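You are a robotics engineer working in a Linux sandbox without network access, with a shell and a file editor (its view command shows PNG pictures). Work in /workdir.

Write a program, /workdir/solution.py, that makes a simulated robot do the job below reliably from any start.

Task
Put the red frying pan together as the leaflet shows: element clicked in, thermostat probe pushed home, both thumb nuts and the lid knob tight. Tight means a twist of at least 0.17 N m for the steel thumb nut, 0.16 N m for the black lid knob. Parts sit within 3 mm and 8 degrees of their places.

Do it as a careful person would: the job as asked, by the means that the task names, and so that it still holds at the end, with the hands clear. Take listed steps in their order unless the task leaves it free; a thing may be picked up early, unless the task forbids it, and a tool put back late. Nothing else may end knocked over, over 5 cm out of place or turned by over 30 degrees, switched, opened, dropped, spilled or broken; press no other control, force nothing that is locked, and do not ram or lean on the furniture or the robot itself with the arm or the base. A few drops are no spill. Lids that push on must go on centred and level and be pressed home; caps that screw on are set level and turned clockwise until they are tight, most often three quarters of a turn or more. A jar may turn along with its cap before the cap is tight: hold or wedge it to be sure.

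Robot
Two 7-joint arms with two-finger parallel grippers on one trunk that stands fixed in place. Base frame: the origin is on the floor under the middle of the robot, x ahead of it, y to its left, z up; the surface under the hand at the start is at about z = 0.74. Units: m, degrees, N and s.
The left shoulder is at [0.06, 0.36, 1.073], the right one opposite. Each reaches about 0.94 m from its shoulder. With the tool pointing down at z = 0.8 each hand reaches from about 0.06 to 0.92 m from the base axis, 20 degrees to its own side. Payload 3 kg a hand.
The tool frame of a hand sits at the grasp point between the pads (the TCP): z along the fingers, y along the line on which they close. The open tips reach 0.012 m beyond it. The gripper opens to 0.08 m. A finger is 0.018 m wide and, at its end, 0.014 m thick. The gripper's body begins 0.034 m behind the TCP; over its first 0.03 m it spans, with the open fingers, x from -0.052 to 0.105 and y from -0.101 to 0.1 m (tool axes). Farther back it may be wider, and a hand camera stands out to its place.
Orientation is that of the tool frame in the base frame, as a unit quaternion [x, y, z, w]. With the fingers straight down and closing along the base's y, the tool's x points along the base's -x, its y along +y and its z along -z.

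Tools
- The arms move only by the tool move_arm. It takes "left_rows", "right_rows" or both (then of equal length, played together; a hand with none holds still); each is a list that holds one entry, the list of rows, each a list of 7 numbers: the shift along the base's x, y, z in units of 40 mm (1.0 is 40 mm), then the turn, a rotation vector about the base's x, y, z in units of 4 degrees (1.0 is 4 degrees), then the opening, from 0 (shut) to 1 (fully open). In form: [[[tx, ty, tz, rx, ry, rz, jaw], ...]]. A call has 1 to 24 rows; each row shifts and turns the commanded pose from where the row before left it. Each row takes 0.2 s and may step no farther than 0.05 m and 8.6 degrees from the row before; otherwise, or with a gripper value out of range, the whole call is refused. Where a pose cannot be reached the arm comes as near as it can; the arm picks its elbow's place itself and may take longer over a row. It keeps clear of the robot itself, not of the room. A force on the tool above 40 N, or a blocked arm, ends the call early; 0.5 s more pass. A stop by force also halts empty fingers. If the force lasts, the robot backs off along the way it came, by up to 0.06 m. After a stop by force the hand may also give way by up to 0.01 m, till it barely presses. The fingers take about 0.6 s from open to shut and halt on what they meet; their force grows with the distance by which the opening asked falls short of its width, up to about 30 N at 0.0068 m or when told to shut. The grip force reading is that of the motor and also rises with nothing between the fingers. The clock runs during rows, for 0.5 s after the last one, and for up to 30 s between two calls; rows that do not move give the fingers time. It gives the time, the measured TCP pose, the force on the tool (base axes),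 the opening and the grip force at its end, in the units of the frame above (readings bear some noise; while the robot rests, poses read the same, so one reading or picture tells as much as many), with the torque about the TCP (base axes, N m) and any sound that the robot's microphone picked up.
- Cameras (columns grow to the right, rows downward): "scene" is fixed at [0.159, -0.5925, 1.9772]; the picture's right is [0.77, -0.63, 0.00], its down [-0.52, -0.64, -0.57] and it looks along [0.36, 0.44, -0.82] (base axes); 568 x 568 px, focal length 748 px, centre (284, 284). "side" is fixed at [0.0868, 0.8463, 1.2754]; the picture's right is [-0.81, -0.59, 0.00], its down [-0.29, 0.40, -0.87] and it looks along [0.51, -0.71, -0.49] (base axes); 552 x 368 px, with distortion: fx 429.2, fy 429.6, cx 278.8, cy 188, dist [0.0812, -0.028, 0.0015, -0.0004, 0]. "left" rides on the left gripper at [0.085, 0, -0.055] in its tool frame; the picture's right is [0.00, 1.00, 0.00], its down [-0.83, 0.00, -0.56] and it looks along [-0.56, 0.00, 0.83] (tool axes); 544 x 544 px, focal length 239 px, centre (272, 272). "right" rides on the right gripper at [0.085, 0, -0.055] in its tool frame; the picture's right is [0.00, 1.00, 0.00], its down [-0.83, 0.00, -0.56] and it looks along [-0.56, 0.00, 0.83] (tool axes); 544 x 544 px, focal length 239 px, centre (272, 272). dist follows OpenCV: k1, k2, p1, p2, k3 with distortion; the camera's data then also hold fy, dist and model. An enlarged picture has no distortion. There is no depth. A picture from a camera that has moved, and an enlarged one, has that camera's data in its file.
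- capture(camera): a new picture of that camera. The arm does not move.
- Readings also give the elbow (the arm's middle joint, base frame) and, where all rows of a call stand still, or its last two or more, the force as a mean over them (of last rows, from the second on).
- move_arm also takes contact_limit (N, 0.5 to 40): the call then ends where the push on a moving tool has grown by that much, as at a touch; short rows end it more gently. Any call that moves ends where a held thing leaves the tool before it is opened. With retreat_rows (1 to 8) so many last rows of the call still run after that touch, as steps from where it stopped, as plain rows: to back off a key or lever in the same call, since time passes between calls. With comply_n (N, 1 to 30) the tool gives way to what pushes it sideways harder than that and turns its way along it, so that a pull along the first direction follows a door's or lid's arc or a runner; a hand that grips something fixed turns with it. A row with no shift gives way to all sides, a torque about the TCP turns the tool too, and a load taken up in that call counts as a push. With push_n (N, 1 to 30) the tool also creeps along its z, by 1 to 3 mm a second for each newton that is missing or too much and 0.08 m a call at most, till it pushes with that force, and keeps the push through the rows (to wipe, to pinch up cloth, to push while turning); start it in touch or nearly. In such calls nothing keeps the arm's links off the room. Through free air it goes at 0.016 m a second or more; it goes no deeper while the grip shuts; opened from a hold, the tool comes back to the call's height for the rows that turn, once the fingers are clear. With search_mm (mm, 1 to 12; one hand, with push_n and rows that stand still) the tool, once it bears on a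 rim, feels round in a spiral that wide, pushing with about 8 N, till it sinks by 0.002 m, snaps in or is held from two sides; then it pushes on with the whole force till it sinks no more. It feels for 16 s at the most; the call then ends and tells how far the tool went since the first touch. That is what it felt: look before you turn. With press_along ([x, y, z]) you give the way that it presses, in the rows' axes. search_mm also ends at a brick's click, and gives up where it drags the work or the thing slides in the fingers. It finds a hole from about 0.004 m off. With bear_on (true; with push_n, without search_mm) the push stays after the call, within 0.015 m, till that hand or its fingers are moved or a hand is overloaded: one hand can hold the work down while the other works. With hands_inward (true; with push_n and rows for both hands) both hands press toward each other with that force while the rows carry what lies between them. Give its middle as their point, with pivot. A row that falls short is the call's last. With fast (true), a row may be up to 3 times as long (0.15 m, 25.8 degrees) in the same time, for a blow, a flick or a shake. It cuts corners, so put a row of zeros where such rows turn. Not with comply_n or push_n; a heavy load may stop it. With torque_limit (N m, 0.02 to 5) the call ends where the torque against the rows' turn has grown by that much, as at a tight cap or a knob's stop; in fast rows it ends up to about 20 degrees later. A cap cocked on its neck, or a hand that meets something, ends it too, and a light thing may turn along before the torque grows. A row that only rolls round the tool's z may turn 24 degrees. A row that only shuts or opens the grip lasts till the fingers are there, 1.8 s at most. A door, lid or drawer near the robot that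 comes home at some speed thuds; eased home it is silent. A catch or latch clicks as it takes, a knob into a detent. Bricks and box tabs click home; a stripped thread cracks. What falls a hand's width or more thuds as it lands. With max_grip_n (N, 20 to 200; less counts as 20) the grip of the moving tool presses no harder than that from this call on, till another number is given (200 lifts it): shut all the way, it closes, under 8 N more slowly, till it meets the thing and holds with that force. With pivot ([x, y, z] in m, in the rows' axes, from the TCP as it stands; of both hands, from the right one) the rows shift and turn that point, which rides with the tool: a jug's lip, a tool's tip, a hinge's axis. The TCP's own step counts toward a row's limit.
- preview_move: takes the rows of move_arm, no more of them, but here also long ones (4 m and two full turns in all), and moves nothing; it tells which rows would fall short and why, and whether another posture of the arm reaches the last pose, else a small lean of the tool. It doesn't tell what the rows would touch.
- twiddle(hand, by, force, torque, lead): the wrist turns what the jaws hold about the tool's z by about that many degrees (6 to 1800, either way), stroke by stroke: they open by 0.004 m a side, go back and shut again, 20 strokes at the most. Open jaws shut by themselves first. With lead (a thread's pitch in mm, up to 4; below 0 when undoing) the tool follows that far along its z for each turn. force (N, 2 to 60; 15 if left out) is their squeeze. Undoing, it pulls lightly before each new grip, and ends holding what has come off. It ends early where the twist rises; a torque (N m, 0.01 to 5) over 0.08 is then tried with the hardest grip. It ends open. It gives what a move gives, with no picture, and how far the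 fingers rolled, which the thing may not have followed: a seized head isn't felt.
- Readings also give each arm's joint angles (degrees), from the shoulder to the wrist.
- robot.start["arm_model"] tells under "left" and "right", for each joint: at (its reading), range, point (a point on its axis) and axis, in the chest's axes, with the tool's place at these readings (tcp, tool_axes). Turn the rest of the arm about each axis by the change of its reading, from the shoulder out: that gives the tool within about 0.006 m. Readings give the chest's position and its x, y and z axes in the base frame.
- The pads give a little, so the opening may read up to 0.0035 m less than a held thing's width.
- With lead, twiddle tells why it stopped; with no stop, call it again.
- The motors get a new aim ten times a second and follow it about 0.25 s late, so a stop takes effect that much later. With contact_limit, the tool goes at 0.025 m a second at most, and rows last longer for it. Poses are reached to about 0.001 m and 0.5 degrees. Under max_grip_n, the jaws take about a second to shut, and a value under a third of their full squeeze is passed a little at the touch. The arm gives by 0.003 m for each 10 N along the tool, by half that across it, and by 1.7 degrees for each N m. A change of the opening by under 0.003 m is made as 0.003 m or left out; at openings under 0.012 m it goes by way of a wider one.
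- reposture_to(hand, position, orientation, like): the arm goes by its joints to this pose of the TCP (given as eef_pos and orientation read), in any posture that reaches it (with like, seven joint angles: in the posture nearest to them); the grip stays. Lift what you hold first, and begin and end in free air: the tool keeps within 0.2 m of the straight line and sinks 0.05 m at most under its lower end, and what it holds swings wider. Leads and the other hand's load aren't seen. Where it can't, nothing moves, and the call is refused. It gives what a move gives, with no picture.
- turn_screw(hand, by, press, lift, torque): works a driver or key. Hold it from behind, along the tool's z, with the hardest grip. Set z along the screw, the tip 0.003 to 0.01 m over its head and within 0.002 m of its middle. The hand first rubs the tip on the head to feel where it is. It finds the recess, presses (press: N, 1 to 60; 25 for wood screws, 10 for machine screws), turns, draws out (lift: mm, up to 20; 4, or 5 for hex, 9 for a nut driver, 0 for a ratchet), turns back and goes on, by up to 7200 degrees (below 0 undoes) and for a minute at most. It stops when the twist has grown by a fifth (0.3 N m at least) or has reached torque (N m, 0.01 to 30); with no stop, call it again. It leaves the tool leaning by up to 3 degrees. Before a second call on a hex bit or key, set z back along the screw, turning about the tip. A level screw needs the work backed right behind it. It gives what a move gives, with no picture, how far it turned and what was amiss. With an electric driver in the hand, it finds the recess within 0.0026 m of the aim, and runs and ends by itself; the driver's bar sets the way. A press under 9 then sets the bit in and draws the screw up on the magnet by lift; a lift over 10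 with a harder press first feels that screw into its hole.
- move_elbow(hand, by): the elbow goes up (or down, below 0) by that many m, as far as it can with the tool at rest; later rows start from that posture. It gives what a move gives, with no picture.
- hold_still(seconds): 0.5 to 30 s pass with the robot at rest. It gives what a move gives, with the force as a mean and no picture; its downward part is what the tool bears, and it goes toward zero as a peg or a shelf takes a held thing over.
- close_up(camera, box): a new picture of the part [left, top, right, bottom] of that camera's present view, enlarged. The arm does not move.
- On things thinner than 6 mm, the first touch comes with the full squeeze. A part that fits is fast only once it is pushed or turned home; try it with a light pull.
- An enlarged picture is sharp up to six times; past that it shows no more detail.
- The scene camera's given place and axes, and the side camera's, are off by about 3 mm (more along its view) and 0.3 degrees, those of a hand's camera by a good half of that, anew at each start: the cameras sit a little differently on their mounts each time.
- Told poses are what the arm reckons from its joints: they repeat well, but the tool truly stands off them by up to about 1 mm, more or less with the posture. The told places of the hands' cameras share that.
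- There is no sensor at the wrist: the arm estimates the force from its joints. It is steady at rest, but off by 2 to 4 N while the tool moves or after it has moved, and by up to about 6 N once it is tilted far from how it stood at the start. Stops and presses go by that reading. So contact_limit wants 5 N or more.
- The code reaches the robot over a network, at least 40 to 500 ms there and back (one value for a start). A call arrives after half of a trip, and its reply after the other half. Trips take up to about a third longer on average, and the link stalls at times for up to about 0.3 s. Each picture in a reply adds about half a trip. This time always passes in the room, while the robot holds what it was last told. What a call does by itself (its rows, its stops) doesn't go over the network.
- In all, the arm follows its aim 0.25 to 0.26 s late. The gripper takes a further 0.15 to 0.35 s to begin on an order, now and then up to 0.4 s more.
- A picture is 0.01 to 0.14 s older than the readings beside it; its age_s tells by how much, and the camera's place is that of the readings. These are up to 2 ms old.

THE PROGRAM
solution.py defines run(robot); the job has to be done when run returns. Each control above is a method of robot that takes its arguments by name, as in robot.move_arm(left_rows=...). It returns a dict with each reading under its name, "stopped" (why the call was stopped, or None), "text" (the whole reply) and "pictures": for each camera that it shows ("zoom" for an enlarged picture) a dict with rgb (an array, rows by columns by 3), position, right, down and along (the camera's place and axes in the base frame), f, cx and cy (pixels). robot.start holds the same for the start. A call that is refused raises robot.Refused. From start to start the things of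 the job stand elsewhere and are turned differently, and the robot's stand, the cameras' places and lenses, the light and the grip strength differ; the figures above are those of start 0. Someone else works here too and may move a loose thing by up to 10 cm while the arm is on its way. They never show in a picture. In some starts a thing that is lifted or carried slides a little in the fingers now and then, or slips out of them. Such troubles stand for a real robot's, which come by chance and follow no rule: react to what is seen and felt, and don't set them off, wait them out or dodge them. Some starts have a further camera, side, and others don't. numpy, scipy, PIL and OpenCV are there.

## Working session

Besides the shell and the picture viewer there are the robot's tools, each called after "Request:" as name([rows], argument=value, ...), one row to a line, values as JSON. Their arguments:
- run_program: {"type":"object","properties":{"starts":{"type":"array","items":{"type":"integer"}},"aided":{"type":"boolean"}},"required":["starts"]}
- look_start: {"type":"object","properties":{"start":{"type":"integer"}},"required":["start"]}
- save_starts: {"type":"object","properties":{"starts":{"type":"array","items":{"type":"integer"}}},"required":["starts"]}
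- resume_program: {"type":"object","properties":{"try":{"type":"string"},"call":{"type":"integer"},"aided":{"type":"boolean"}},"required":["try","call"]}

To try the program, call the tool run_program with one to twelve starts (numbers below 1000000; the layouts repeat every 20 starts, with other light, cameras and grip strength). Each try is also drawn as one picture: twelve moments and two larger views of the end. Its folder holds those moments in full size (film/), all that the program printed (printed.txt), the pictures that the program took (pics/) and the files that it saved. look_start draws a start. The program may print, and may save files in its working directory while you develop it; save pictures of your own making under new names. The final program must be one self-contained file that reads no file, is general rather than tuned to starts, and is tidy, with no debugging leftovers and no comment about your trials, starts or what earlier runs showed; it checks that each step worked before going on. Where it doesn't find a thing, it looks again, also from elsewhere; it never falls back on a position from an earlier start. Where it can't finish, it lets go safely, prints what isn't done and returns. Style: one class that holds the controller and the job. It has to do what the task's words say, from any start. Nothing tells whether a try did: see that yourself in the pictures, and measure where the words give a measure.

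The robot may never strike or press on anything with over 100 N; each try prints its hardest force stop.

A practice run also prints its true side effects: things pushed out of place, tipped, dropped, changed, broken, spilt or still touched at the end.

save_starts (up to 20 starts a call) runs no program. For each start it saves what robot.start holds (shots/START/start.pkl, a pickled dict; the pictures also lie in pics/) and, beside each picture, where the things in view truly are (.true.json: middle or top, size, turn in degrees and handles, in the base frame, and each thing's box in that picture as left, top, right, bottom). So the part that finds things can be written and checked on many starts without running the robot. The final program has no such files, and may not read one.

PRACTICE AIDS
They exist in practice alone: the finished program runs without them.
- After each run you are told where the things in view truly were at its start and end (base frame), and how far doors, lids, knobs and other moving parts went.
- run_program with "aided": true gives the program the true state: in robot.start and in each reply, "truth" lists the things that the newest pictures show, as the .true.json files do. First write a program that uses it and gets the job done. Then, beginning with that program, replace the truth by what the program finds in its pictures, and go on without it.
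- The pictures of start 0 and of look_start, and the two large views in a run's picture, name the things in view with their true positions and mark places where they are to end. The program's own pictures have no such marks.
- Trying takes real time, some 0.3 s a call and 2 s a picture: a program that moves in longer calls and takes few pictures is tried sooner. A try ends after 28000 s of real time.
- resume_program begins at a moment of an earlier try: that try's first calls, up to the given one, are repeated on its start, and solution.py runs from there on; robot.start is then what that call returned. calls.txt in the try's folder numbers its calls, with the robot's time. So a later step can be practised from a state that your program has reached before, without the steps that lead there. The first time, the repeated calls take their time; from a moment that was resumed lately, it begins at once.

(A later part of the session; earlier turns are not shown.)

```bash
cd /workdir; cat src/a_head.py src/b_arm.py
```

```text
"""Puts the red frying pan together with two arms. Lengths are in mm, angles in degrees.

Each part is found in the hand cameras by its outline, measured again once it is in the
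fingers, set in place by touch and checked before the next step of the leaflet begins.
"""
from contextlib import suppress
from functools import lru_cache
from itertools import islice, product
from types import SimpleNamespace

import cv2
import numpy as np
from scipy.linalg import block_diag
from scipy.spatial import ConvexHull
from scipy.spatial.transform import Rotation

HANDS = ("left", "right")
SIDE = {"left": 1.0, "right": -1.0}
TABLE = 740.0
TRAY_FLOOR = 4.0
FINGERTIP = 12.0
FULL_OPENING = 80.0
UPPER_ARM, FOREARM = 327.0, 393.0
ARM_ERROR = 0.6
SHOULDER = {hand: np.array([60.0, 360.0 * SIDE[hand], 1073.0]) for hand in HANDS}


class Setback(Exception):
    """Something went amiss that a new look and another try may mend."""


# ---------------------------------------------------------------- geometry

def frame(x=0.0, y=0.0, z=0.0, yaw=0.0):
    """A level 4x4 pose."""
    pose = turned([0.0, 0.0, yaw])
    pose[:3, 3] = x, y, z
    return pose


def turned(rotation_vector):
    pose = np.eye(4)
    pose[:3, :3] = Rotation.from_rotvec(rotation_vector, degrees=True).as_matrix()
    return pose


def inverse(pose):
    return np.linalg.inv(pose)


def apply(pose, points):
    return np.asarray(points, float) @ pose[:3, :3].T + pose[:3, 3]


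def shifted(pose, shift):
    """The pose moved along the base axes."""
    return frame(*shift) @ pose


def raised(pose, rise):
    return shifted(pose, (0.0, 0.0, rise))


def rotation_between(start, end):
    return Rotation.from_matrix(end[:3, :3] @ start[:3, :3].T).as_rotvec(degrees=True)


def yaw_of(pose):
    """The turn about the vertical, read from the y axis so that a tool and a part agree."""
    return float(np.degrees(np.arctan2(-pose[0, 1], pose[1, 1])))


def tilt_of(pose):
    return float(np.degrees(np.arccos(np.clip(pose[2, 2], -1.0, 1.0))))


def tumbled(pose):
    return pose[2, 2] < 0.95


def corner_angle(first, second, opposite):
    """The angle between two sides of a triangle."""
    return float(np.degrees(np.arccos(np.clip((first ** 2 + second ** 2 - opposite ** 2) / (2 * first * second), -1, 1))))


def levelled(pose):
    return frame(*pose[:3, 3], yaw_of(pose))


def wrap(angle, period=360.0):
    return (angle + period / 2) % period - period / 2


def unit(vectors):
    return vectors / (np.linalg.norm(vectors, axis=-1, keepdims=True) + 1e-12)


def norm(vector):
    return float(np.linalg.norm(vector))


def cheapest(options, extra):
    """Of (cost, option) pairs, the one that costs least with extra(option) added; extra is asked sparingly."""
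    best = np.inf, None
    for cost, option in sorted(options, key=lambda entry: entry[0]):
        if cost >= best[0]:
            break
        cost += extra(option)
        if cost < best[0]:
            best = cost, option
    return best


DOWN = turned([0.0, 180.0, 0.0])
CAMERA_MOUNT = frame(85.0, 0.0, -55.0) @ turned([0.0, -34.22, 0.0]) @ frame(yaw=90.0)
CAMERA_F, CAMERA_SIZE = 239.4, 544
PARKING = {hand: frame(300.0, 520.0 * SIDE[hand], 1120.0) @ DOWN for hand in HANDS}
SURVEY_PLACES = {"left": ((485.0, 350.0), (725.0, 350.0), (690.0, 90.0)),
                 "right": ((485.0, -200.0), (725.0, -200.0), (515.0, 60.0))}
SURVEY_SHIFTS = ((0.0, 0.0), (-70.0, 70.0), (-20.0, -80.0))


# ---------------------------------------------------------------- shapes of the parts
# An edge is a table of samples: place, direction, the change of colour across it from its left
# to its right (for a closed outline: from inside to outside), and the radius if it is a rod's flank.

LIGHTER = np.ones(3) / np.sqrt(3.0)
DARKER = -LIGHTER
REDDER = np.array([1.0, -1.4, 0.4]) / np.sqrt(3.12)
ANY = np.zeros(3)


def line(start, end, change=ANY, spacing=1.5):
    start, end = np.array(start, float), np.array(end, float)
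    count = max(3, int(norm(end - start) / spacing))
    places = start + ((np.arange(count) + 0.5) / count)[:, None] * (end - start)
    return np.hstack([places, np.tile(np.r_[unit(end - start), change, 0.0], (count, 1))])


def ring(radius, z, change=ANY, centre=(0.0, 0.0)):
    angles = np.linspace(0.0, 2 * np.pi, int(np.clip(4 * radius, 24, 200)), endpoint=False)
    cos, sin, zero = np.cos(angles), np.sin(angles), np.zeros(len(angles))
    return np.c_[centre[0] + radius * cos, centre[1] + radius * sin, zero + z,
                 -sin, cos, zero, np.tile(change, (len(angles), 1)), zero]


def rectangle(x0, x1, y0, y1, z, change=ANY, corner=0.7, spacing=1.5):
    return np.vstack([line((x0 + corner, y0, z), (x1 - corner, y0, z), change, spacing),
                      line((x1, y0 + corner, z), (x1, y1 - corner, z), change, spacing),
                      line((x1 - corner, y1, z), (x0 + corner, y1, z), change, spacing),
                      line((x0, y1 - corner, z), (x0, y0 + corner, z), change, spacing)])


def rod(axis, radius):
    """Both flanks of a round rod along the given edge."""
    flank = np.c_[axis[:, :9], np.full(len(axis), radius)]
    return np.vstack([flank, flank * [1, 1, 1, -1, -1, -1, 1, 1, 1, 1]])


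def moved(edges, pose):
    return np.c_[apply(pose, edges[:, :3]), edges[:, 3:6] @ pose[:3, :3].T, edges[:, 6:]]


def both_ends(edges):
    return np.vstack([edges, moved(edges, frame(yaw=180.0))])


def block(x0, x1, y0, y1, z0, z1, fillet=0.0):
    """The corners of a box, with rounded edges if asked."""
    corners = np.array([[x, y, z] for x in (x0 + fillet, x1 - fillet) for y in (y0 + fillet, y1 - fillet)
                        for z in (z0 + fillet, z1 - fillet)])
    if not fillet:
        return corners
    ball = unit(np.mgrid[-2:3, -2:3, -2:3].reshape(3, -1).T.astype(float))
    points = (corners[:, None] + fillet * ball).reshape(-1, 3)
    return points[ConvexHull(points).vertices]


def lathe(profile, centre=(0.0, 0.0)):
    """The corners of a turned body, from (radius, height) pairs."""
    angles = np.linspace(0.0, 2 * np.pi, 48, endpoint=False)
    return np.array([[centre[0] + radius * np.cos(angle), centre[1] + radius * np.sin(angle), z]
                     for radius, z in profile for angle in angles])


def disc(inner, outer, z, centre=(0.0, 0.0)):
    points = patch(-outer, outer, -outer, outer, z)
    radii = np.hypot(points[:, 0], points[:, 1])
    return points[(radii >= inner) & (radii <= outer)] + [*centre, 0.0]


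def patch(x0, x1, y0, y1, z):
    x, y = np.meshgrid(np.linspace(x0, x1, int((x1 - x0) / 1.5) + 2), np.linspace(y0, y1, int((y1 - y0) / 1.5) + 2))
    return np.c_[x.ravel(), y.ravel(), np.full(x.size, float(z))]


def mirrored(points):
    return np.vstack([points, points * [-1.0, 1.0, 1.0]])


def shape(edges, solids=(), screens=(), sketch=(), period=0.0, middle=(0.0, 0.0, 0.0), radius=20.0, grid=2.0,
          least=0.6, outline=LIGHTER, well=None, yaws=None):
    """What a thing looks like.

    edges are fixed on it; solids are convex bodies whose silhouettes count as edges, with the
    change of colour given by outline; screens only hide edges; well is a ring at the bottom of
    a round hollow, with the radius and height of the brim that hides part of it. sketch lists
    (channel, weight, samples) for the coarse search, which tries the given yaws or a whole
    period, the turn after which the thing looks the same (0: round). least is the share of the
    edges that a picture has to bear out.
    """
    faces = [np.unique(ConvexHull(body).equations.round(4), axis=0) for body in (*solids, *screens)]
    if yaws is None:
        yaws = np.linspace(0.0, period, max(1, int(np.radians(period) * radius / (3.0 * grid))), endpoint=False)
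    return SimpleNamespace(edges=np.vstack([np.zeros((0, 10)), *edges]), solids=solids, faces=faces, sketch=sketch,
                           period=period, middle=np.array(middle, float), radius=radius, grid=grid, least=least,
                           outline=outline, well=well, yaws=yaws)


def attitudes(form):
    """Turns that cover the ways in which a thing may come to lie; only small things end on their side or back."""
    for tilt in np.arange(0.0, 181.0, 15.0) if form.radius < 60.0 else np.arange(0.0, 51.0, 7.0):
        for way in np.linspace(0.0, 360.0, 1 + int(24 * np.sin(np.radians(tilt))), endpoint=False):
            for yaw in np.arange(0.0, form.period or 1.0, 18.0):
                yield frame(yaw=way) @ turned([tilt, 0.0, 0.0]) @ frame(yaw=yaw - way)


def resting(form, attitude):
    """The pose in which a thing in this attitude touches the plane z = 0, with its middle over the origin."""
    points = np.vstack([form.edges[:, [0, 1, 2, 9]], *(np.c_[body, np.zeros(len(body))] for body in form.solids)])
    upright, lowest = ((points[:, :3] @ up - points[:, 3]).min() for up in ((0.0, 0.0, 1.0), attitude[2, :3]))
    return frame(*-apply(attitude, form.middle)[:2], upright - lowest) @ attitude


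def path(corners, z, change=ANY):
    return np.vstack([line((*start, z), (*end, z), change) for start, end in zip(corners, corners[1:])])


STUD_X = 112.0
LEAFLET_SLOPE = 0.364
SOCKET_EDGES = np.vstack([rectangle(-13.1, 13.1, -13.1, 13.1, 43), rectangle(-8.4, 8.4, -5.4, 5.4, 43, LIGHTER)])
STAND_WALL = lathe([(92, 24), (92, 65)])
TONGUE = block(-24, 24, -169, -86, 19, 25.7, 2.0)
PORT_BLOCK = block(-20, 20, -116.6, -86, 25.7, 55)
PAN_RIM = [ring(82.9, 45, LIGHTER), ring(86.0, 45, -REDDER)]
PAN_FLOOR = ring(78.6, 4.2, DARKER), 82.9, 45
PAN_BODY = lathe([(81.5, 0.3), (86, 45)])
LUG_EDGES = path([(92, -13.7), (124.9, -13.7), (124.9, 13.7), (92, 13.7)], 25.7)
STUD_FLANKS = rod(line((STUD_X, 0, 30), (STUD_X, 0, 53)), 2.9)
HANDLE_LOOP = path([(19, -21), (32.7, -21), (38.4, -19.5), (42.5, -15.3), (44, -9.7),
                    (44, 9.7), (42.5, 15.3), (38.4, 19.5), (32.7, 21), (19, 21)], 7, LIGHTER)
HANDLE_BLOCK = block(-16, 16, -20, 20, 6, 24)
ELEMENT_BLOCK = block(-13, 13, -10, 10, 11, 22)
ELEMENT_RODS = [rod(ring(43.9, 16, LIGHTER), 3.6), both_ends(rod(line((15, 0, 16), (39, 0, 16), LIGHTER), 3.05))]
LID_HUB = lathe([(13.9, 23.7), (13.9, 39.4), (13.2, 40.1)])
KNOB_HEAD = lathe([(19, 14.2), (20, 15.2), (20, 24.1), (19.5, 25.8), (18.3, 27.0), (16.6, 27.5)])
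PROBE_BODY = block(-21.8, 21.8, -25.9, 25.9, 0.5, 26, 4.7)
PROBE_DIAL = lathe([(17, 27), (17, 34.6)])

SHAPES = {
    "tray": shape([rectangle(-135, 135, -175, 175, 12, ANY, 18.0, 8.0)],
                  sketch=[("pale", 0.5, rectangle(-129, 129, -169, 169, 10, spacing=3.0)),
                          ("pale", -0.5, rectangle(-143, 143, -183, 183, 10, spacing=3.0))],
                  period=180.0, radius=225.0, grid=4.0, least=0.7),
    "leaflet": shape([line((-210, 0, 0.5), (210, 0, 0.5), ANY, 6.0),
                      *[line((x, 0, 0), (x, 150 * LEAFLET_SLOPE, 150), ANY, 4.0) for x in (-210, 210)]],
                     sketch=[("pale", -0.3, patch(-200, 200, -20, -10, 0)), ("pale", 0.3, patch(-200, 200, 5, 9, 20)),
                             ("pale", 0.2, mirrored(patch(190, 204, 13, 17, 40))),
                             ("pale", -0.2, mirrored(patch(218, 232, 0, 4, 5)))],
                     period=360.0, radius=235.0, grid=5.0, least=0.3, yaws=np.arange(-135.0, -44.0, 3.0)),
    "stand": shape([], [STAND_WALL, TONGUE, PORT_BLOCK], (),
                   [("dark", 0.25, disc(76, 90, 62)), ("dark", -0.25, disc(108, 116, 45)),
                    ("dark", 0.25, patch(-20, 20, -165, -125, 26)),
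                    ("dark", -0.25, mirrored(patch(30, 40, -165, -125, 26))),
                    ("dark", -0.15, rectangle(-11, 11, -10, 10, 43))],
                   360.0, (0, -35, 45), 135.0, 3.0, well=(SOCKET_EDGES, 85.6, 65)),
    "socket": shape([SOCKET_EDGES], period=180.0, middle=(0, 0, 43), radius=22.0, least=0.7),
    "port": shape([rectangle(-20, 20, -116.6, -92, 55)], [TONGUE], [PORT_BLOCK, STAND_WALL],
                  period=360.0, middle=(0, -130, 30), radius=55.0, least=0.55),
    "dish": shape([ring(66.0, 17), ring(62.9, 17), ring(19.5, 3)], well=(ring(57.2, 3), 62.9, 17),
                  sketch=[("edge", 0.4, ring(64, 17)), ("edge", 0.3, ring(57, 3)), ("edge", 0.3, ring(19.5, 3))],
                  middle=(0, 0, 10), radius=70.0),
    "element": shape([rectangle(-12.9, 12.9, -9.85, 9.85, 22), *ELEMENT_RODS], screens=[ELEMENT_BLOCK],
                     sketch=[("dark", 0.3, disc(42, 46, 16)), ("dark", -0.15, disc(52, 56, 16)),
                             ("dark", -0.15, disc(31, 36, 16)), ("dark", 0.2, mirrored(patch(17, 40, -1, 1, 16))),
                             ("dark", -0.2, patch(-10, 10, -8, 8, 22))],
                     period=180.0, middle=(0, 0, 16), radius=50.0, least=0.7),
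    "pan": shape([*PAN_RIM, both_ends(LUG_EDGES), both_ends(STUD_FLANKS)], [PAN_BODY], outline=-REDDER, well=PAN_FLOOR,
                 sketch=[("red", 0.4, disc(83, 86, 45)), ("dark", 0.15, disc(70, 80, 45)),
                         ("red", -0.15, disc(70, 80, 45)), ("edge", 0.3, both_ends(LUG_EDGES))],
                 period=180.0, middle=(0, 0, 40), radius=130.0, grid=3.0),
    "rim": shape(PAN_RIM, middle=(0, 0, 45), radius=90.0),
    "lug": shape([LUG_EDGES, STUD_FLANKS, ring(2.6, 55.6, centre=(STUD_X, 0))], screens=[PAN_BODY], period=360.0,
                 middle=(STUD_X, 0, 38), radius=26.0),
    "stud": shape([rod(line((0, 0, -10), (0, 0, -2), spacing=0.5), 2.9), ring(2.6, -0.4)], middle=(0, 0, -4)),
    "handle": shape([ring(3.8, 24, LIGHTER), rectangle(-16, 16, -20, 20, 24), rod(HANDLE_LOOP, 5.95)],
                    screens=[HANDLE_BLOCK],
                    sketch=[("dark", 0.25, patch(-13, 13, -17, 17, 24)), ("dark", 0.25, HANDLE_LOOP),
                            ("dark", -0.25, patch(25, 34, -10, 10, 7)),
                            ("dark", -0.25, rectangle(-25, 57, -34, 34, 10, corner=8.0))],
                    period=360.0, middle=(17, 0, 15), radius=42.0),
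    "nut": shape([ring(11.6, 14), ring(3.3, 14, LIGHTER)],
                 sketch=[("light", 0.3, disc(6, 9.5, 14)), ("light", -0.3, disc(0, 2, 14)), ("edge", 0.7, ring(12, 14)),
                         ("warm", -0.15, disc(5, 10, 14)), ("warm", 0.15, disc(16, 20, 14))],
                 middle=(0, 0, 10), radius=16.0, grid=1.0, least=0.7),
    "lid": shape([ring(86.2, 10.5), ring(77.0, 10.5)], [LID_HUB], (),
                 [("edge", 0.25, ring(86, 10.5)), ("edge", 0.25, ring(77, 10.5)),
                  ("dark", 0.25, disc(5, 12, 38)), ("dark", -0.25, disc(26, 40, 30))],
                 middle=(0, 0, 20), radius=90.0),
    "knob": shape([], [KNOB_HEAD, lathe([(11.9, 0), (11.9, 14)])], (),
                  [("dark", 0.5, disc(0, 18, 22)), ("dark", -0.5, disc(25, 29, 22))],
                  middle=(0, 0, 18), radius=25.0, least=0.7),
    "probe": shape([ring(17, 34.6), rod(line((0, 29, 14), (0, 47, 14), spacing=0.9), 4.0)], [PROBE_BODY, PROBE_DIAL], (),
                   [("cold", 0.5, patch(-18, 18, -22, 22, 24)), ("cold", -0.5, rectangle(-29, 29, -33, 33, 15, corner=2.0)),
                    ("edge", 0.3, rectangle(-21.8, 21.8, -25.9, 25.9, 18, corner=4.0)),
< truncated lines 316-416 >
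...ef slab(x0, x1, y0, y1, z, spacing):
    xs, ys = (np.linspace(low, high, int((high - low) / spacing) + 2) for low, high in ((x0, x1), (y0, y1)))
    return np.array([[x, y, z] for x in xs for y in ys])


@lru_cache(maxsize=None)
def footprint(kind, margin=0.0):
    """Points that cover the underside of a thing and a margin around it."""
    span = SPAN[kind] + margin
    points = slab(-span, span, -span, span, 0.0, max(3.0, span / 18.0))
    return points[distance(kind, points) <= margin + 1.0]


@lru_cache(maxsize=None)
def envelope(kind):
    """Points below and above a thing that enclose it."""
    return np.vstack([footprint(kind), footprint(kind) + (0.0, 0.0, HEIGHT[kind])])


@lru_cache(maxsize=None)
def hand_points(opening):
    """The hand's underside and corners in the tool frame, with the distance that each point should keep."""
    fingers = np.vstack([slab(-9, 9, opening / 2, opening / 2 + 14 + max(0.0, -0.5 * z), z, 5.0)
                         for z in (FINGERTIP, 0.0, -12.0, -24.0)])
    body = np.vstack([slab(-31, 31, -101, 101, -34, 10.0), slab(-52, -38, -50, 50, -40, 10.0),
                      slab(38, 110, -16, 16, -46, 9.0), slab(-52, 31, -101, 101, -95, 40.0),
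                      slab(75, 110, -16, 16, -88, 40.0), slab(-55, 55, -105, 105, -150, 40.0),
                      slab(-60, 60, -60, 60, -210, 40.0), slab(-60, 60, -60, 60, -290, 40.0)])
    return (np.vstack([fingers, fingers * [1.0, -1.0, 1.0], body]),
            np.r_[np.full(2 * len(fingers), 0.5), np.full(len(body), 4.0)])


# ---------------------------------------------------------------- how the parts are held and where they go

def new_grip(pose, width, opening, cost=0.0):
    """pose is the tool's in the part's frame, width what the jaws read on the part, opening what they open to."""
    return SimpleNamespace(pose=pose, width=width, opening=opening, cost=cost)


def top_grips(width, opening, tips, yaws=(0.0,), y=0.0, cost=0.0):
    """Grips from above, upright or leaning, with the fingertips at the height tips."""
    grips = []
    for yaw, lean in product(yaws, (0.0, -14.0, 14.0, -26.0, 26.0, -38.0, 38.0)):
        z = tips + FINGERTIP * np.cos(np.radians(lean)) + 9.0 * abs(np.sin(np.radians(lean)))
        pose = frame(0.0, y, z, yaw) @ turned([0.0, lean, 0.0]) @ DOWN
        grips.append(new_grip(pose, width, opening, cost + abs(lean) / 10.0))
    return grips


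@lru_cache(maxsize=None)
def side_grips(kind):
    """Grips from all around each line on which the jaws can close on a tumbled part."""
    grips = []
    for (width, axis), angle, back, yaw in product(CLOSING_LINES.get(kind, ()), range(0, 360, 10), (0, 6, 17), (0, 180)):
        pose = axis @ turned([0.0, angle, 0.0]) @ frame(z=back, yaw=yaw) @ DOWN
        points = apply(pose, hand_points(width + 3.0)[0])
        pinched = distance(kind, apply(pose, [0.0, 0.0, 4.0])) < 0.0 < apply(pose, [0.0, 0.0, 4.0])[2]
        if pinched and np.maximum(distance(kind, points), -points[:, 2]).min() > 0.0:
            grips.append(new_grip(pose, width, width + 15.0, back / 12.0))
    return grips


def part(count, grips, lead_in, stations=(np.eye(4),), pegged=False, play=6.0):
    """count says how many there are.

    stations are the poses, from its seat, at which the hand holds it; it is let down to the first
    of them and may touch from lead_in above that on. A pegged part has to find a pin or a hole.
    A part that lies level at the height of its seat is in it if it is seen within play of it.
    """
    return SimpleNamespace(count=count, grips=grips, lead_in=lead_in, stations=stations, pegged=pegged, play=play)


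PARTS = {
    "pan": part(1, [new_grip(frame(yaw=-40 * way) @ frame(0, -83.2, 32) @ turned([6, 0, 0]) @ frame(yaw=90 - 90 * way) @ DOWN,
                         3.2, 14) for way in (1, -1)], 8, play=2.6),
    "lid": part(1, top_grips(27.5, 42, 26.0), 6),
    "dish": part(1, [new_grip(frame(0, 65.6, 20.5) @ turned([-19, 0, 0]) @ frame(z=back, yaw=yaw) @ DOWN, 3.2, 14, back)
                     for yaw in (0, 180) for back in (0, 3)], 30, [frame(z=14.0) @ turned([12, 0, 0])]),
    "element": part(1, top_grips(19.5, 36, 11.5), 10, pegged=True),
    "handle": part(2, top_grips(39.7, 54, 11.0, (0, 180)) + top_grips(31.7, 44, 14.5, (90, -90), cost=1.5), 30,
                   pegged=True),
    "knob": part(1, top_grips(38.0, 54, 13.0), 8, [frame(z=3.2)], pegged=True),
    "probe": part(1, top_grips(43.7, 58, 9.5, (90, -90), -5.0), 2, [frame(y=-29.0), frame()], play=2.6),
    "nut": part(2, top_grips(23.7, 32, 3.0) + top_grips(23.7, 32, 9.3, cost=1.2), 6, [frame(z=6.0)], pegged=True),
}
# The width between the jaws and a frame whose y axis is the line.
CLOSING_LINES = {
    "element": [(19.5, frame(z=16.0))],
    "handle": [(39.7, frame(z=14.0)), (23.7, frame(z=12.0) @ turned([90, 0, 0]))],
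    "knob": [(39.5, frame(z=20.0))],
    "probe": [(43.7, frame(0.0, -5.0, 14.0, 90.0)), (51.7, frame(z=14.0))],
    "nut": [(23.7, frame(z=7.0))],
}
SCREWS = ("nut", "knob")
PUSH_FITS = ("element", "probe")
PITCH = 1.0
TIGHT = 0.17
STROKE = 120.0
SWEEP = [frame(yaw=-angle) for angle in np.linspace(0.0, STROKE, 5)]
LEEWAY = 2.6
LONGEST_DRAG = 45.0
AWKWARD = 10.0


def step(name, kind, base, seat, *marks):
    """A step of the leaflet: the part goes to seat, given in the frame of the earlier part named base.

    The hand takes aim by the marks: (shape, name of the part that bears it, its pose on that part).
    """
    return SimpleNamespace(name=name, kind=kind, base=base, seat=seat, marks=marks)


ENDS = {"first": frame(), "second": frame(yaw=180.0)}
STEPS = [
    step("dish", "dish", "stand", frame(z=30.0), ("socket", "stand", frame())),
    step("element", "element", "stand", frame(z=33.8), ("socket", "stand", frame())),
    step("pan", "pan", "stand", frame(z=58.0), ("element", "element", frame())),
    *[step(f"{end} handle", "handle", "pan", turn @ frame(STUD_X, 0.0, 20.5), ("lug", "pan", turn))
      for end, turn in ENDS.items()],
    *[step(f"{end} nut", "nut", "pan", turn @ frame(STUD_X, 0.0, 44.2), ("handle", f"{end} handle", frame()),
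           ("stud", "pan", turn @ frame(STUD_X, 0.0, 56.0))) for end, turn in ENDS.items()],
    step("lid", "lid", "pan", frame(z=39.4), ("rim", "pan", frame())),
    step("knob", "knob", "lid", frame(z=39.6), ("lid", "lid", frame())),
    step("probe", "probe", "stand", frame(0.0, -143.7, 27.8), ("port", "stand", frame())),
]


def assembled(stand_pose):
    """The stand and the parts in their seats, by the name of their step."""
    whole = {"stand": new_thing("stand", stand_pose)}
    for each in STEPS:
        whole[each.name] = new_thing(each.kind, whole[each.base].pose @ each.seat)
    return whole


class PanAssembler:
    """The controller and the job."""

    def __init__(self, robot):
        self.robot = robot
        self.reading = robot.start
        self.sounds = []
        self.jaw = {hand: self.opening(hand) for hand in HANDS}
        self.mount = {hand: CAMERA_MOUNT for hand in HANDS}
        self.chance = np.random.default_rng(0)
        self.hand = None  # the hand at work; the other one is parked
        self.things = []  # all that has been seen
        self.fitted = {}  # the stand and the parts that sit on it, by the name of their step
        self.load = None  # the thing in the fingers
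        self.grip = None  # the grip by which it was taken
        self.held = None  # its pose in the tool frame
        self.balked = []  # hands and poses of the tool that they failed to reach
        self.planned_for = None  # the stand's pose when room was last made around it
        self.dragged = np.zeros(3)  # how far the hands have drawn the stand
        self.unsettled = False  # the hand still stands where a setback left it

    # ------------------------------------------------------------ moving the arms

    def tool(self, hand):
        pose = np.eye(4)
        pose[:3, :3] = Rotation.from_quat(self.reading[f"{hand}_orientation"]).as_matrix()
        pose[:3, 3] = 1000.0 * np.asarray(self.reading[f"{hand}_eef_pos"])
        return pose

    def opening(self, hand):
        return 1000.0 * self.reading[f"{hand}_grip_width"]

    def command(self, name, **arguments):
        try:
            self.reading = getattr(self.robot, name)(**arguments)
        except self.robot.Refused as refusal:
            raise Setback(f"{name} was refused: {refusal}") from refusal
        if self.reading.get("heard"):
            self.sounds.append(self.reading["heard"])
        return self.reading

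    @staticmethod
    def bearing(hand, pose):
        x, y, _ = pose[:3, 3] - SHOULDER[hand]
        return float(np.degrees(np.arctan2(y, x)))

    def wrist_turn(self, hand, pose):
        """How far the last joint stands from the middle of its range."""
        return wrap(yaw_of(pose) - self.bearing(hand, pose) + 45.0 * SIDE[hand])

    @staticmethod
    def wrist_place(hand, pose):
        """Where the wrist is, seen from the shoulder."""
        axis = pose[:3, 2]
        head = pose[:3, 3] - 207.0 * axis - SHOULDER[hand]
        return head - 88.0 * unit(head - (head @ axis) * axis)

    def posture(self, hand, pose):
        """The joint angles, roughly, for a pose of the tool with the elbow up and the arm untwisted."""
        wrist = self.wrist_place(hand, pose)
        upper = np.degrees(np.arctan2(norm(wrist[:2]), wrist[2])) - corner_angle(UPPER_ARM, norm(wrist), FOREARM) - 14.6
        elbow = 206.7 - corner_angle(UPPER_ARM, FOREARM, norm(wrist))
        bend = 180.0 - upper - elbow - np.degrees(np.arcsin(pose[:2, 2] @ unit(wrist[:2])))
        return [-SIDE[hand] * self.bearing(hand, pose), float(upper), 0.0, elbow, 0.0, float(bend),
                SIDE[hand] * self.wrist_turn(hand, pose) - 45.0]

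    def strain(self, hand, pose):
        """Grows as a pose of the tool leans or nears the arm's limits or the parked hand; infinite beyond them."""
        wrist, turn, lean = self.wrist_place(hand, pose), abs(self.wrist_turn(hand, pose)), tilt_of(pose @ DOWN)
        from_parked = norm(apply(pose, (0.0, 0.0, -150.0))[:2] - PARKING[hand][:2, 3] * (1.0, -1.0))
        spare = min(708.0 - norm(wrist), np.hypot(norm(wrist[:2]), max(0.0, wrist[2])) - 195.0, 0.4 * from_parked - 85.0)
        if spare < 0.0 or turn > 166.0 or lean > 92.0:
            return np.inf
        straight = max(0.0, 1.0 - self.posture(hand, pose)[5] / 18.0) * (0.3 + lean / 6.0)
        return (max(0.0, 1.0 - spare / 40.0) + 0.7 * (turn / 130.0) ** 4 + max(0.0, turn / 10.0 - 13.5) ** 2
                + straight + (lean / 60.0) ** 2)

    def balks(self, hand, tool):
        """Grows with the times that the hand has failed to reach this pose of the tool, or one near it."""
        return sum(1.0 + 3.0 * (norm((tool - pose)[:2, 3]) < 15.0 and norm(rotation_between(tool, pose)) < 12.0)
                   for other, pose in self.balked if other == hand and norm((tool - pose)[:2, 3]) < 90.0)

    def untwist(self, hand):
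        """Lifts the hand by its joints into the plain posture."""
        goal = raised(self.tool(hand), max(40.0, 1020.0 - self.tool(hand)[2, 3]))
        self.command("reposture_to", hand=hand, position=(goal[:3, 3] / 1000.0).tolist(),
                     orientation=Rotation.from_matrix(goal[:3, :3]).as_quat().tolist(), like=self.posture(hand, goal))

    def twisted(self, hand):
        joints = self.reading[f"{hand}_joint angles"]
        return abs(joints[2]) > 85.0 or abs(joints[4]) > 110.0

    def between(self, hand, start, end, stride, turn=8.0):
        """Poses along the straight line, with the wrist turning the way that its range allows."""
        spin = (self.wrist_turn(hand, end) + self.bearing(hand, end)
                - self.wrist_turn(hand, start) - self.bearing(hand, start))
        lean = rotation_between(frame(yaw=spin) @ start, end)
        shift = end[:3, 3] - start[:3, 3]
        count = max(1, int(np.ceil(max(norm(shift) / stride, (abs(spin) + norm(lean)) / turn))))
        poses = []
        for share in np.arange(1, count + 1) / count:
            pose = frame(yaw=(share - 1.0) * spin) @ turned(share * lean) @ frame(yaw=spin) @ start
            pose[:3, 3] = start[:3, 3] + share * shift
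            poses.append(pose)
        return poses

    def row(self, hand, start, end):
        return [*((end - start)[:3, 3] / 40.0).tolist(), *(rotation_between(start, end) / 4.0).tolist(),
                float(np.clip(self.jaw[hand] / FULL_OPENING, 0.0, 1.0))]

    def still(self, hand, count):
        return [self.row(hand, DOWN, DOWN)] * count

    def play(self, hand, rows, **options):
        """Runs the rows, in as many calls as they need. True if nothing stopped them."""
        for first in range(0, len(rows), 24):
            if self.command("move_arm", **{f"{hand}_rows": [rows[first:first + 24]]}, **options)["stopped"]:
                return False
        return True

    def move(self, hand, *waypoints, stride=35.0, rest=1, **options):
        poses = [self.tool(hand)]
        for waypoint in waypoints:
            poses += self.between(hand, poses[-1], waypoint, stride)
        rows = [self.row(hand, start, end) for start, end in zip(poses, poses[1:])]
        return self.play(hand, rows + self.still(hand, rest), **options)

    def go(self, hand, *waypoints, stride=35.0, tolerance=3.0):
        """Moves through free air and makes sure of the last pose."""
        goal = waypoints[-1]
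        for _ in range(3):
            if not self.move(hand, *waypoints, stride=stride, rest=2):
                raise Setback(f"the {hand} hand was stopped on its way")
            off, turn = norm((self.tool(hand) - goal)[:3, 3]), norm(rotation_between(self.tool(hand), goal))
            if (off < tolerance and turn < 0.5 + tolerance) or off > 15.0:
                break
            waypoints = [goal]
        if off > 3.0 or turn > 3.5:
            self.balked.append((hand, goal))
            raise Setback(f"the {hand} hand fell short")

    def press(self, hand, newtons, along=(0.0, 0.0, -1.0), rows=8, **options):
        return self.play(hand, self.still(hand, rows), push_n=newtons, press_along=list(along), **options)

    def set_jaw(self, hand, opening):
        self.jaw[hand] = opening
        self.play(hand, self.still(hand, 3))

    def close_on(self, hand, width):
        """Shuts the jaws in stages, so that they meet the thing gently. True if they hold that width."""
        rows = []
        for opening in (*np.arange(self.jaw[hand] - 8.0, width + 2.0, -8.0), width + 2.0, width - 1.5):
            if opening > 12.0:
                self.jaw[hand] = opening
                rows += self.still(hand, 1)
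        self.jaw[hand] = 0.0
        return self.play(hand, rows + self.still(hand, 3)) and self.holds(hand, width)

    def holds(self, hand, width):
        return max(0.5 * width, width - 3.0) < self.opening(hand) < width + 3.0
```

```bash
cd /workdir; sed -n 314,420p src/a_head.py
```

```text
                   [("cold", 0.5, patch(-18, 18, -22, 22, 24)), ("cold", -0.5, rectangle(-29, 29, -33, 33, 15, corner=2.0)),
                    ("edge", 0.3, rectangle(-21.8, 21.8, -25.9, 25.9, 18, corner=4.0)),
                    ("edge", 0.2, np.vstack([line((x, 30, 14), (x, 46, 14)) for x in (-4.0, 4.0)]))],
                   360.0, (0, 8, 20), 45.0, least=0.55, outline=ANY),
    "tumbled element": shape(ELEMENT_RODS, [ELEMENT_BLOCK, block(-8, 8, -5, 5, 0, 11)], period=180.0, middle=(0, 0, 16),
                             radius=50.0, outline=ANY),
    "tumbled handle": shape([ring(3.8, 24), ring(3.8, 6), rod(HANDLE_LOOP, 5.95)],
                            [HANDLE_BLOCK, block(-16, 16, 14.5, 20, 0, 6), block(-16, 16, -20, -14.5, 0, 6)],
                            period=360.0, middle=(17, 0, 15), radius=42.0),
    "tumbled nut": shape([ring(3.3, 14), ring(3.3, 0)], [lathe([(12, 0), (12, 14)])], middle=(0, 0, 7), radius=16.0,
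                         grid=1.0, outline=ANY),
}
ALL_ROUND = {name: f"tumbled {name}" if f"tumbled {name}" in SHAPES else name for name in SHAPES}

# How far a shape may be off, along and about x, y and z.
LEVEL = (30.0, 30.0, 1.5, 0.1, 0.1, 30.0)
SETTLING = (30.0, 30.0, 4.0, 3.0, 3.0, 30.0)
TILTED = (30.0, 30.0, 15.0, 25.0, 25.0, 30.0)
GRIPPED = (3.5, 0.5, 5.0, 1.0, 8.0, 1.5)
PINCHED = (3.5, 1.0, 5.0, 6.0, 8.0, 1.5)

# Seams of the finger pad on the tool's +y side at full opening; they locate the camera on its mount.
PAD_EDGES = np.vstack([line((8.6, 49.5, -5.0), (8.6, 49.5, 7.5), LIGHTER, 0.6),
                       line((-7.0, 48.3, -6.0), (7.0, 48.3, -6.0), LIGHTER, 0.6),
                       line((8.6, 47.0, 9.4), (8.6, 41.0, 9.4), LIGHTER, 0.6)])


# ---------------------------------------------------------------- the room that things and hands take up

def prism(x0, x1, y0, y1, top, corner=0.0, wall=np.inf):
    """An upright body with all the room below it: a rounded rectangle, hollow if it has a wall."""
    return [(x0 + x1) / 2, (y0 + y1) / 2, (x1 - x0) / 2, (y1 - y0) / 2, top, corner, wall]


def drum(radius, top, wall=np.inf, x=0.0):
    return prism(x - radius, x + radius, -radius, radius, top, radius, wall)


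BULK = {kind: np.array(prisms) for kind, prisms in {
    "tray": [prism(-135, 135, -175, 175, 12, 18, 6)],
    "leaflet": [prism(-220, 220, LEAFLET_SLOPE * z - 8, 193, z + 15) for z in range(0, 265, 15)],
    "stand": [drum(93, 65, 7.4), drum(86, 57, 12), drum(75, 30), prism(-13, 13, -13, 13, 43),
              prism(-24, 24, -169, -86, 26), prism(-20, 20, -118, -92, 55),
              prism(86, 97, -25, 25, 85), prism(-97, -86, -25, 25, 85)],
    "dish": [drum(66, 17, 6), drum(62, 3)],
    "element": [drum(47.5, 20, 7.5), prism(-44, 44, -3, 3, 19), prism(-13, 13, -10, 10, 22)],
    "pan": [drum(86, 45, 5), drum(82, 4), prism(84, 125, -14, 14, 26), prism(-125, -84, -14, 14, 26),
            drum(3, 56, x=STUD_X), drum(3, 56, x=-STUD_X)],
    "handle": [prism(-16, 16, -20, 20, 24), prism(10, 50, -27, 27, 13, 10)],
    "nut": [drum(12.5, 14)],
    "lid": [drum(86, 12), drum(70, 18), drum(45, 24), drum(14, 40), drum(3, 52)],
    "knob": [drum(20, 28)],
    "probe": [prism(-22, 22, -26, 26, 26, 4), drum(17, 35), prism(-4, 4, 20, 49, 18)],
}.items()}
HEIGHT = {kind: bulk[:, 4].max() for kind, bulk in BULK.items()}
SPAN = {kind: np.hypot(*(np.abs(bulk[:, :2]) + bulk[:, 2:4]).T).max() for kind, bulk in BULK.items()}


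def new_thing(kind, pose):
    """missed is set while the thing isn't where it was last seen."""
    return SimpleNamespace(kind=kind, pose=pose, missed=False)


def distance(kind, points):
    """From each point, given in the thing's own frame, to its bulk; below zero inside."""
    x, y, half_x, half_y, top, corner, wall = BULK[kind].T
    dx, dy = np.abs(points[..., 0:1] - x) - half_x + corner, np.abs(points[..., 1:2] - y) - half_y + corner
    aside = np.hypot(np.maximum(dx, 0.0), np.maximum(dy, 0.0)) + np.minimum(np.maximum(dx, dy), 0.0) - corner
    aside, above = np.maximum(aside, -aside - wall), points[..., 2:3] - top
    outside = np.hypot(np.maximum(aside, 0.0), np.maximum(above, 0.0))
    return (outside + np.minimum(np.maximum(aside, above), 0.0)).min(axis=-1)


def clearance(points, things, allowance=0.0):
    """The least distance from the points, less their allowance, to the things; 60 at the most."""
    low, high, least = points.min(axis=0) - 60.0, points.max(axis=0) + 60.0, 60.0
    for thing in things:
        place, span = thing.pose[:3, 3], SPAN[thing.kind]
        if (place[:2] + span > low[:2]).all() and (place[:2] - span < high[:2]).all() \
                and place[2] + HEIGHT[thing.kind] > low[2]:
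            local = apply(inverse(thing.pose), points)
            gaps = distance(thing.kind, local)
            least = min(least, ((np.maximum(gaps, -local[:, 2]) if tumbled(thing.pose) else gaps) - allowance).min())
    return least


def hides(thing, eye, points):
    """Which of the points the thing hides from the eye."""
    eye, points = apply(inverse(thing.pose), eye), apply(inverse(thing.pose), points)
    hidden = np.zeros(points.shape[:-1], bool)
    for z in np.linspace(0.0, HEIGHT[thing.kind], 8):
        share = (eye[2] - z) / np.maximum(eye[2] - points[..., 2:], 1e-6)
        hidden |= (share[..., 0] < 0.98) & (distance(thing.kind, eye + share * (points - eye)) < 1.5)
    return hidden


def covers(thing, eye, point):
    """Whether the thing stands at the point or in front of it; a tray doesn't count."""
    below = apply(inverse(thing.pose), point) * [1.0, 1.0, 0.0]
    return thing.kind != "tray" and (distance(thing.kind, below) < 5.0 or hides(thing, eye, point))


def slab(x0, x1, y0, y1, z, spacing):
    xs, ys = (np.linspace(low, high, int((high - low) / spacing) + 2) for low, high in ((x0, x1), (y0, y1)))
    return np.array([[x, y, z] for x in xs for y in ys])
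```

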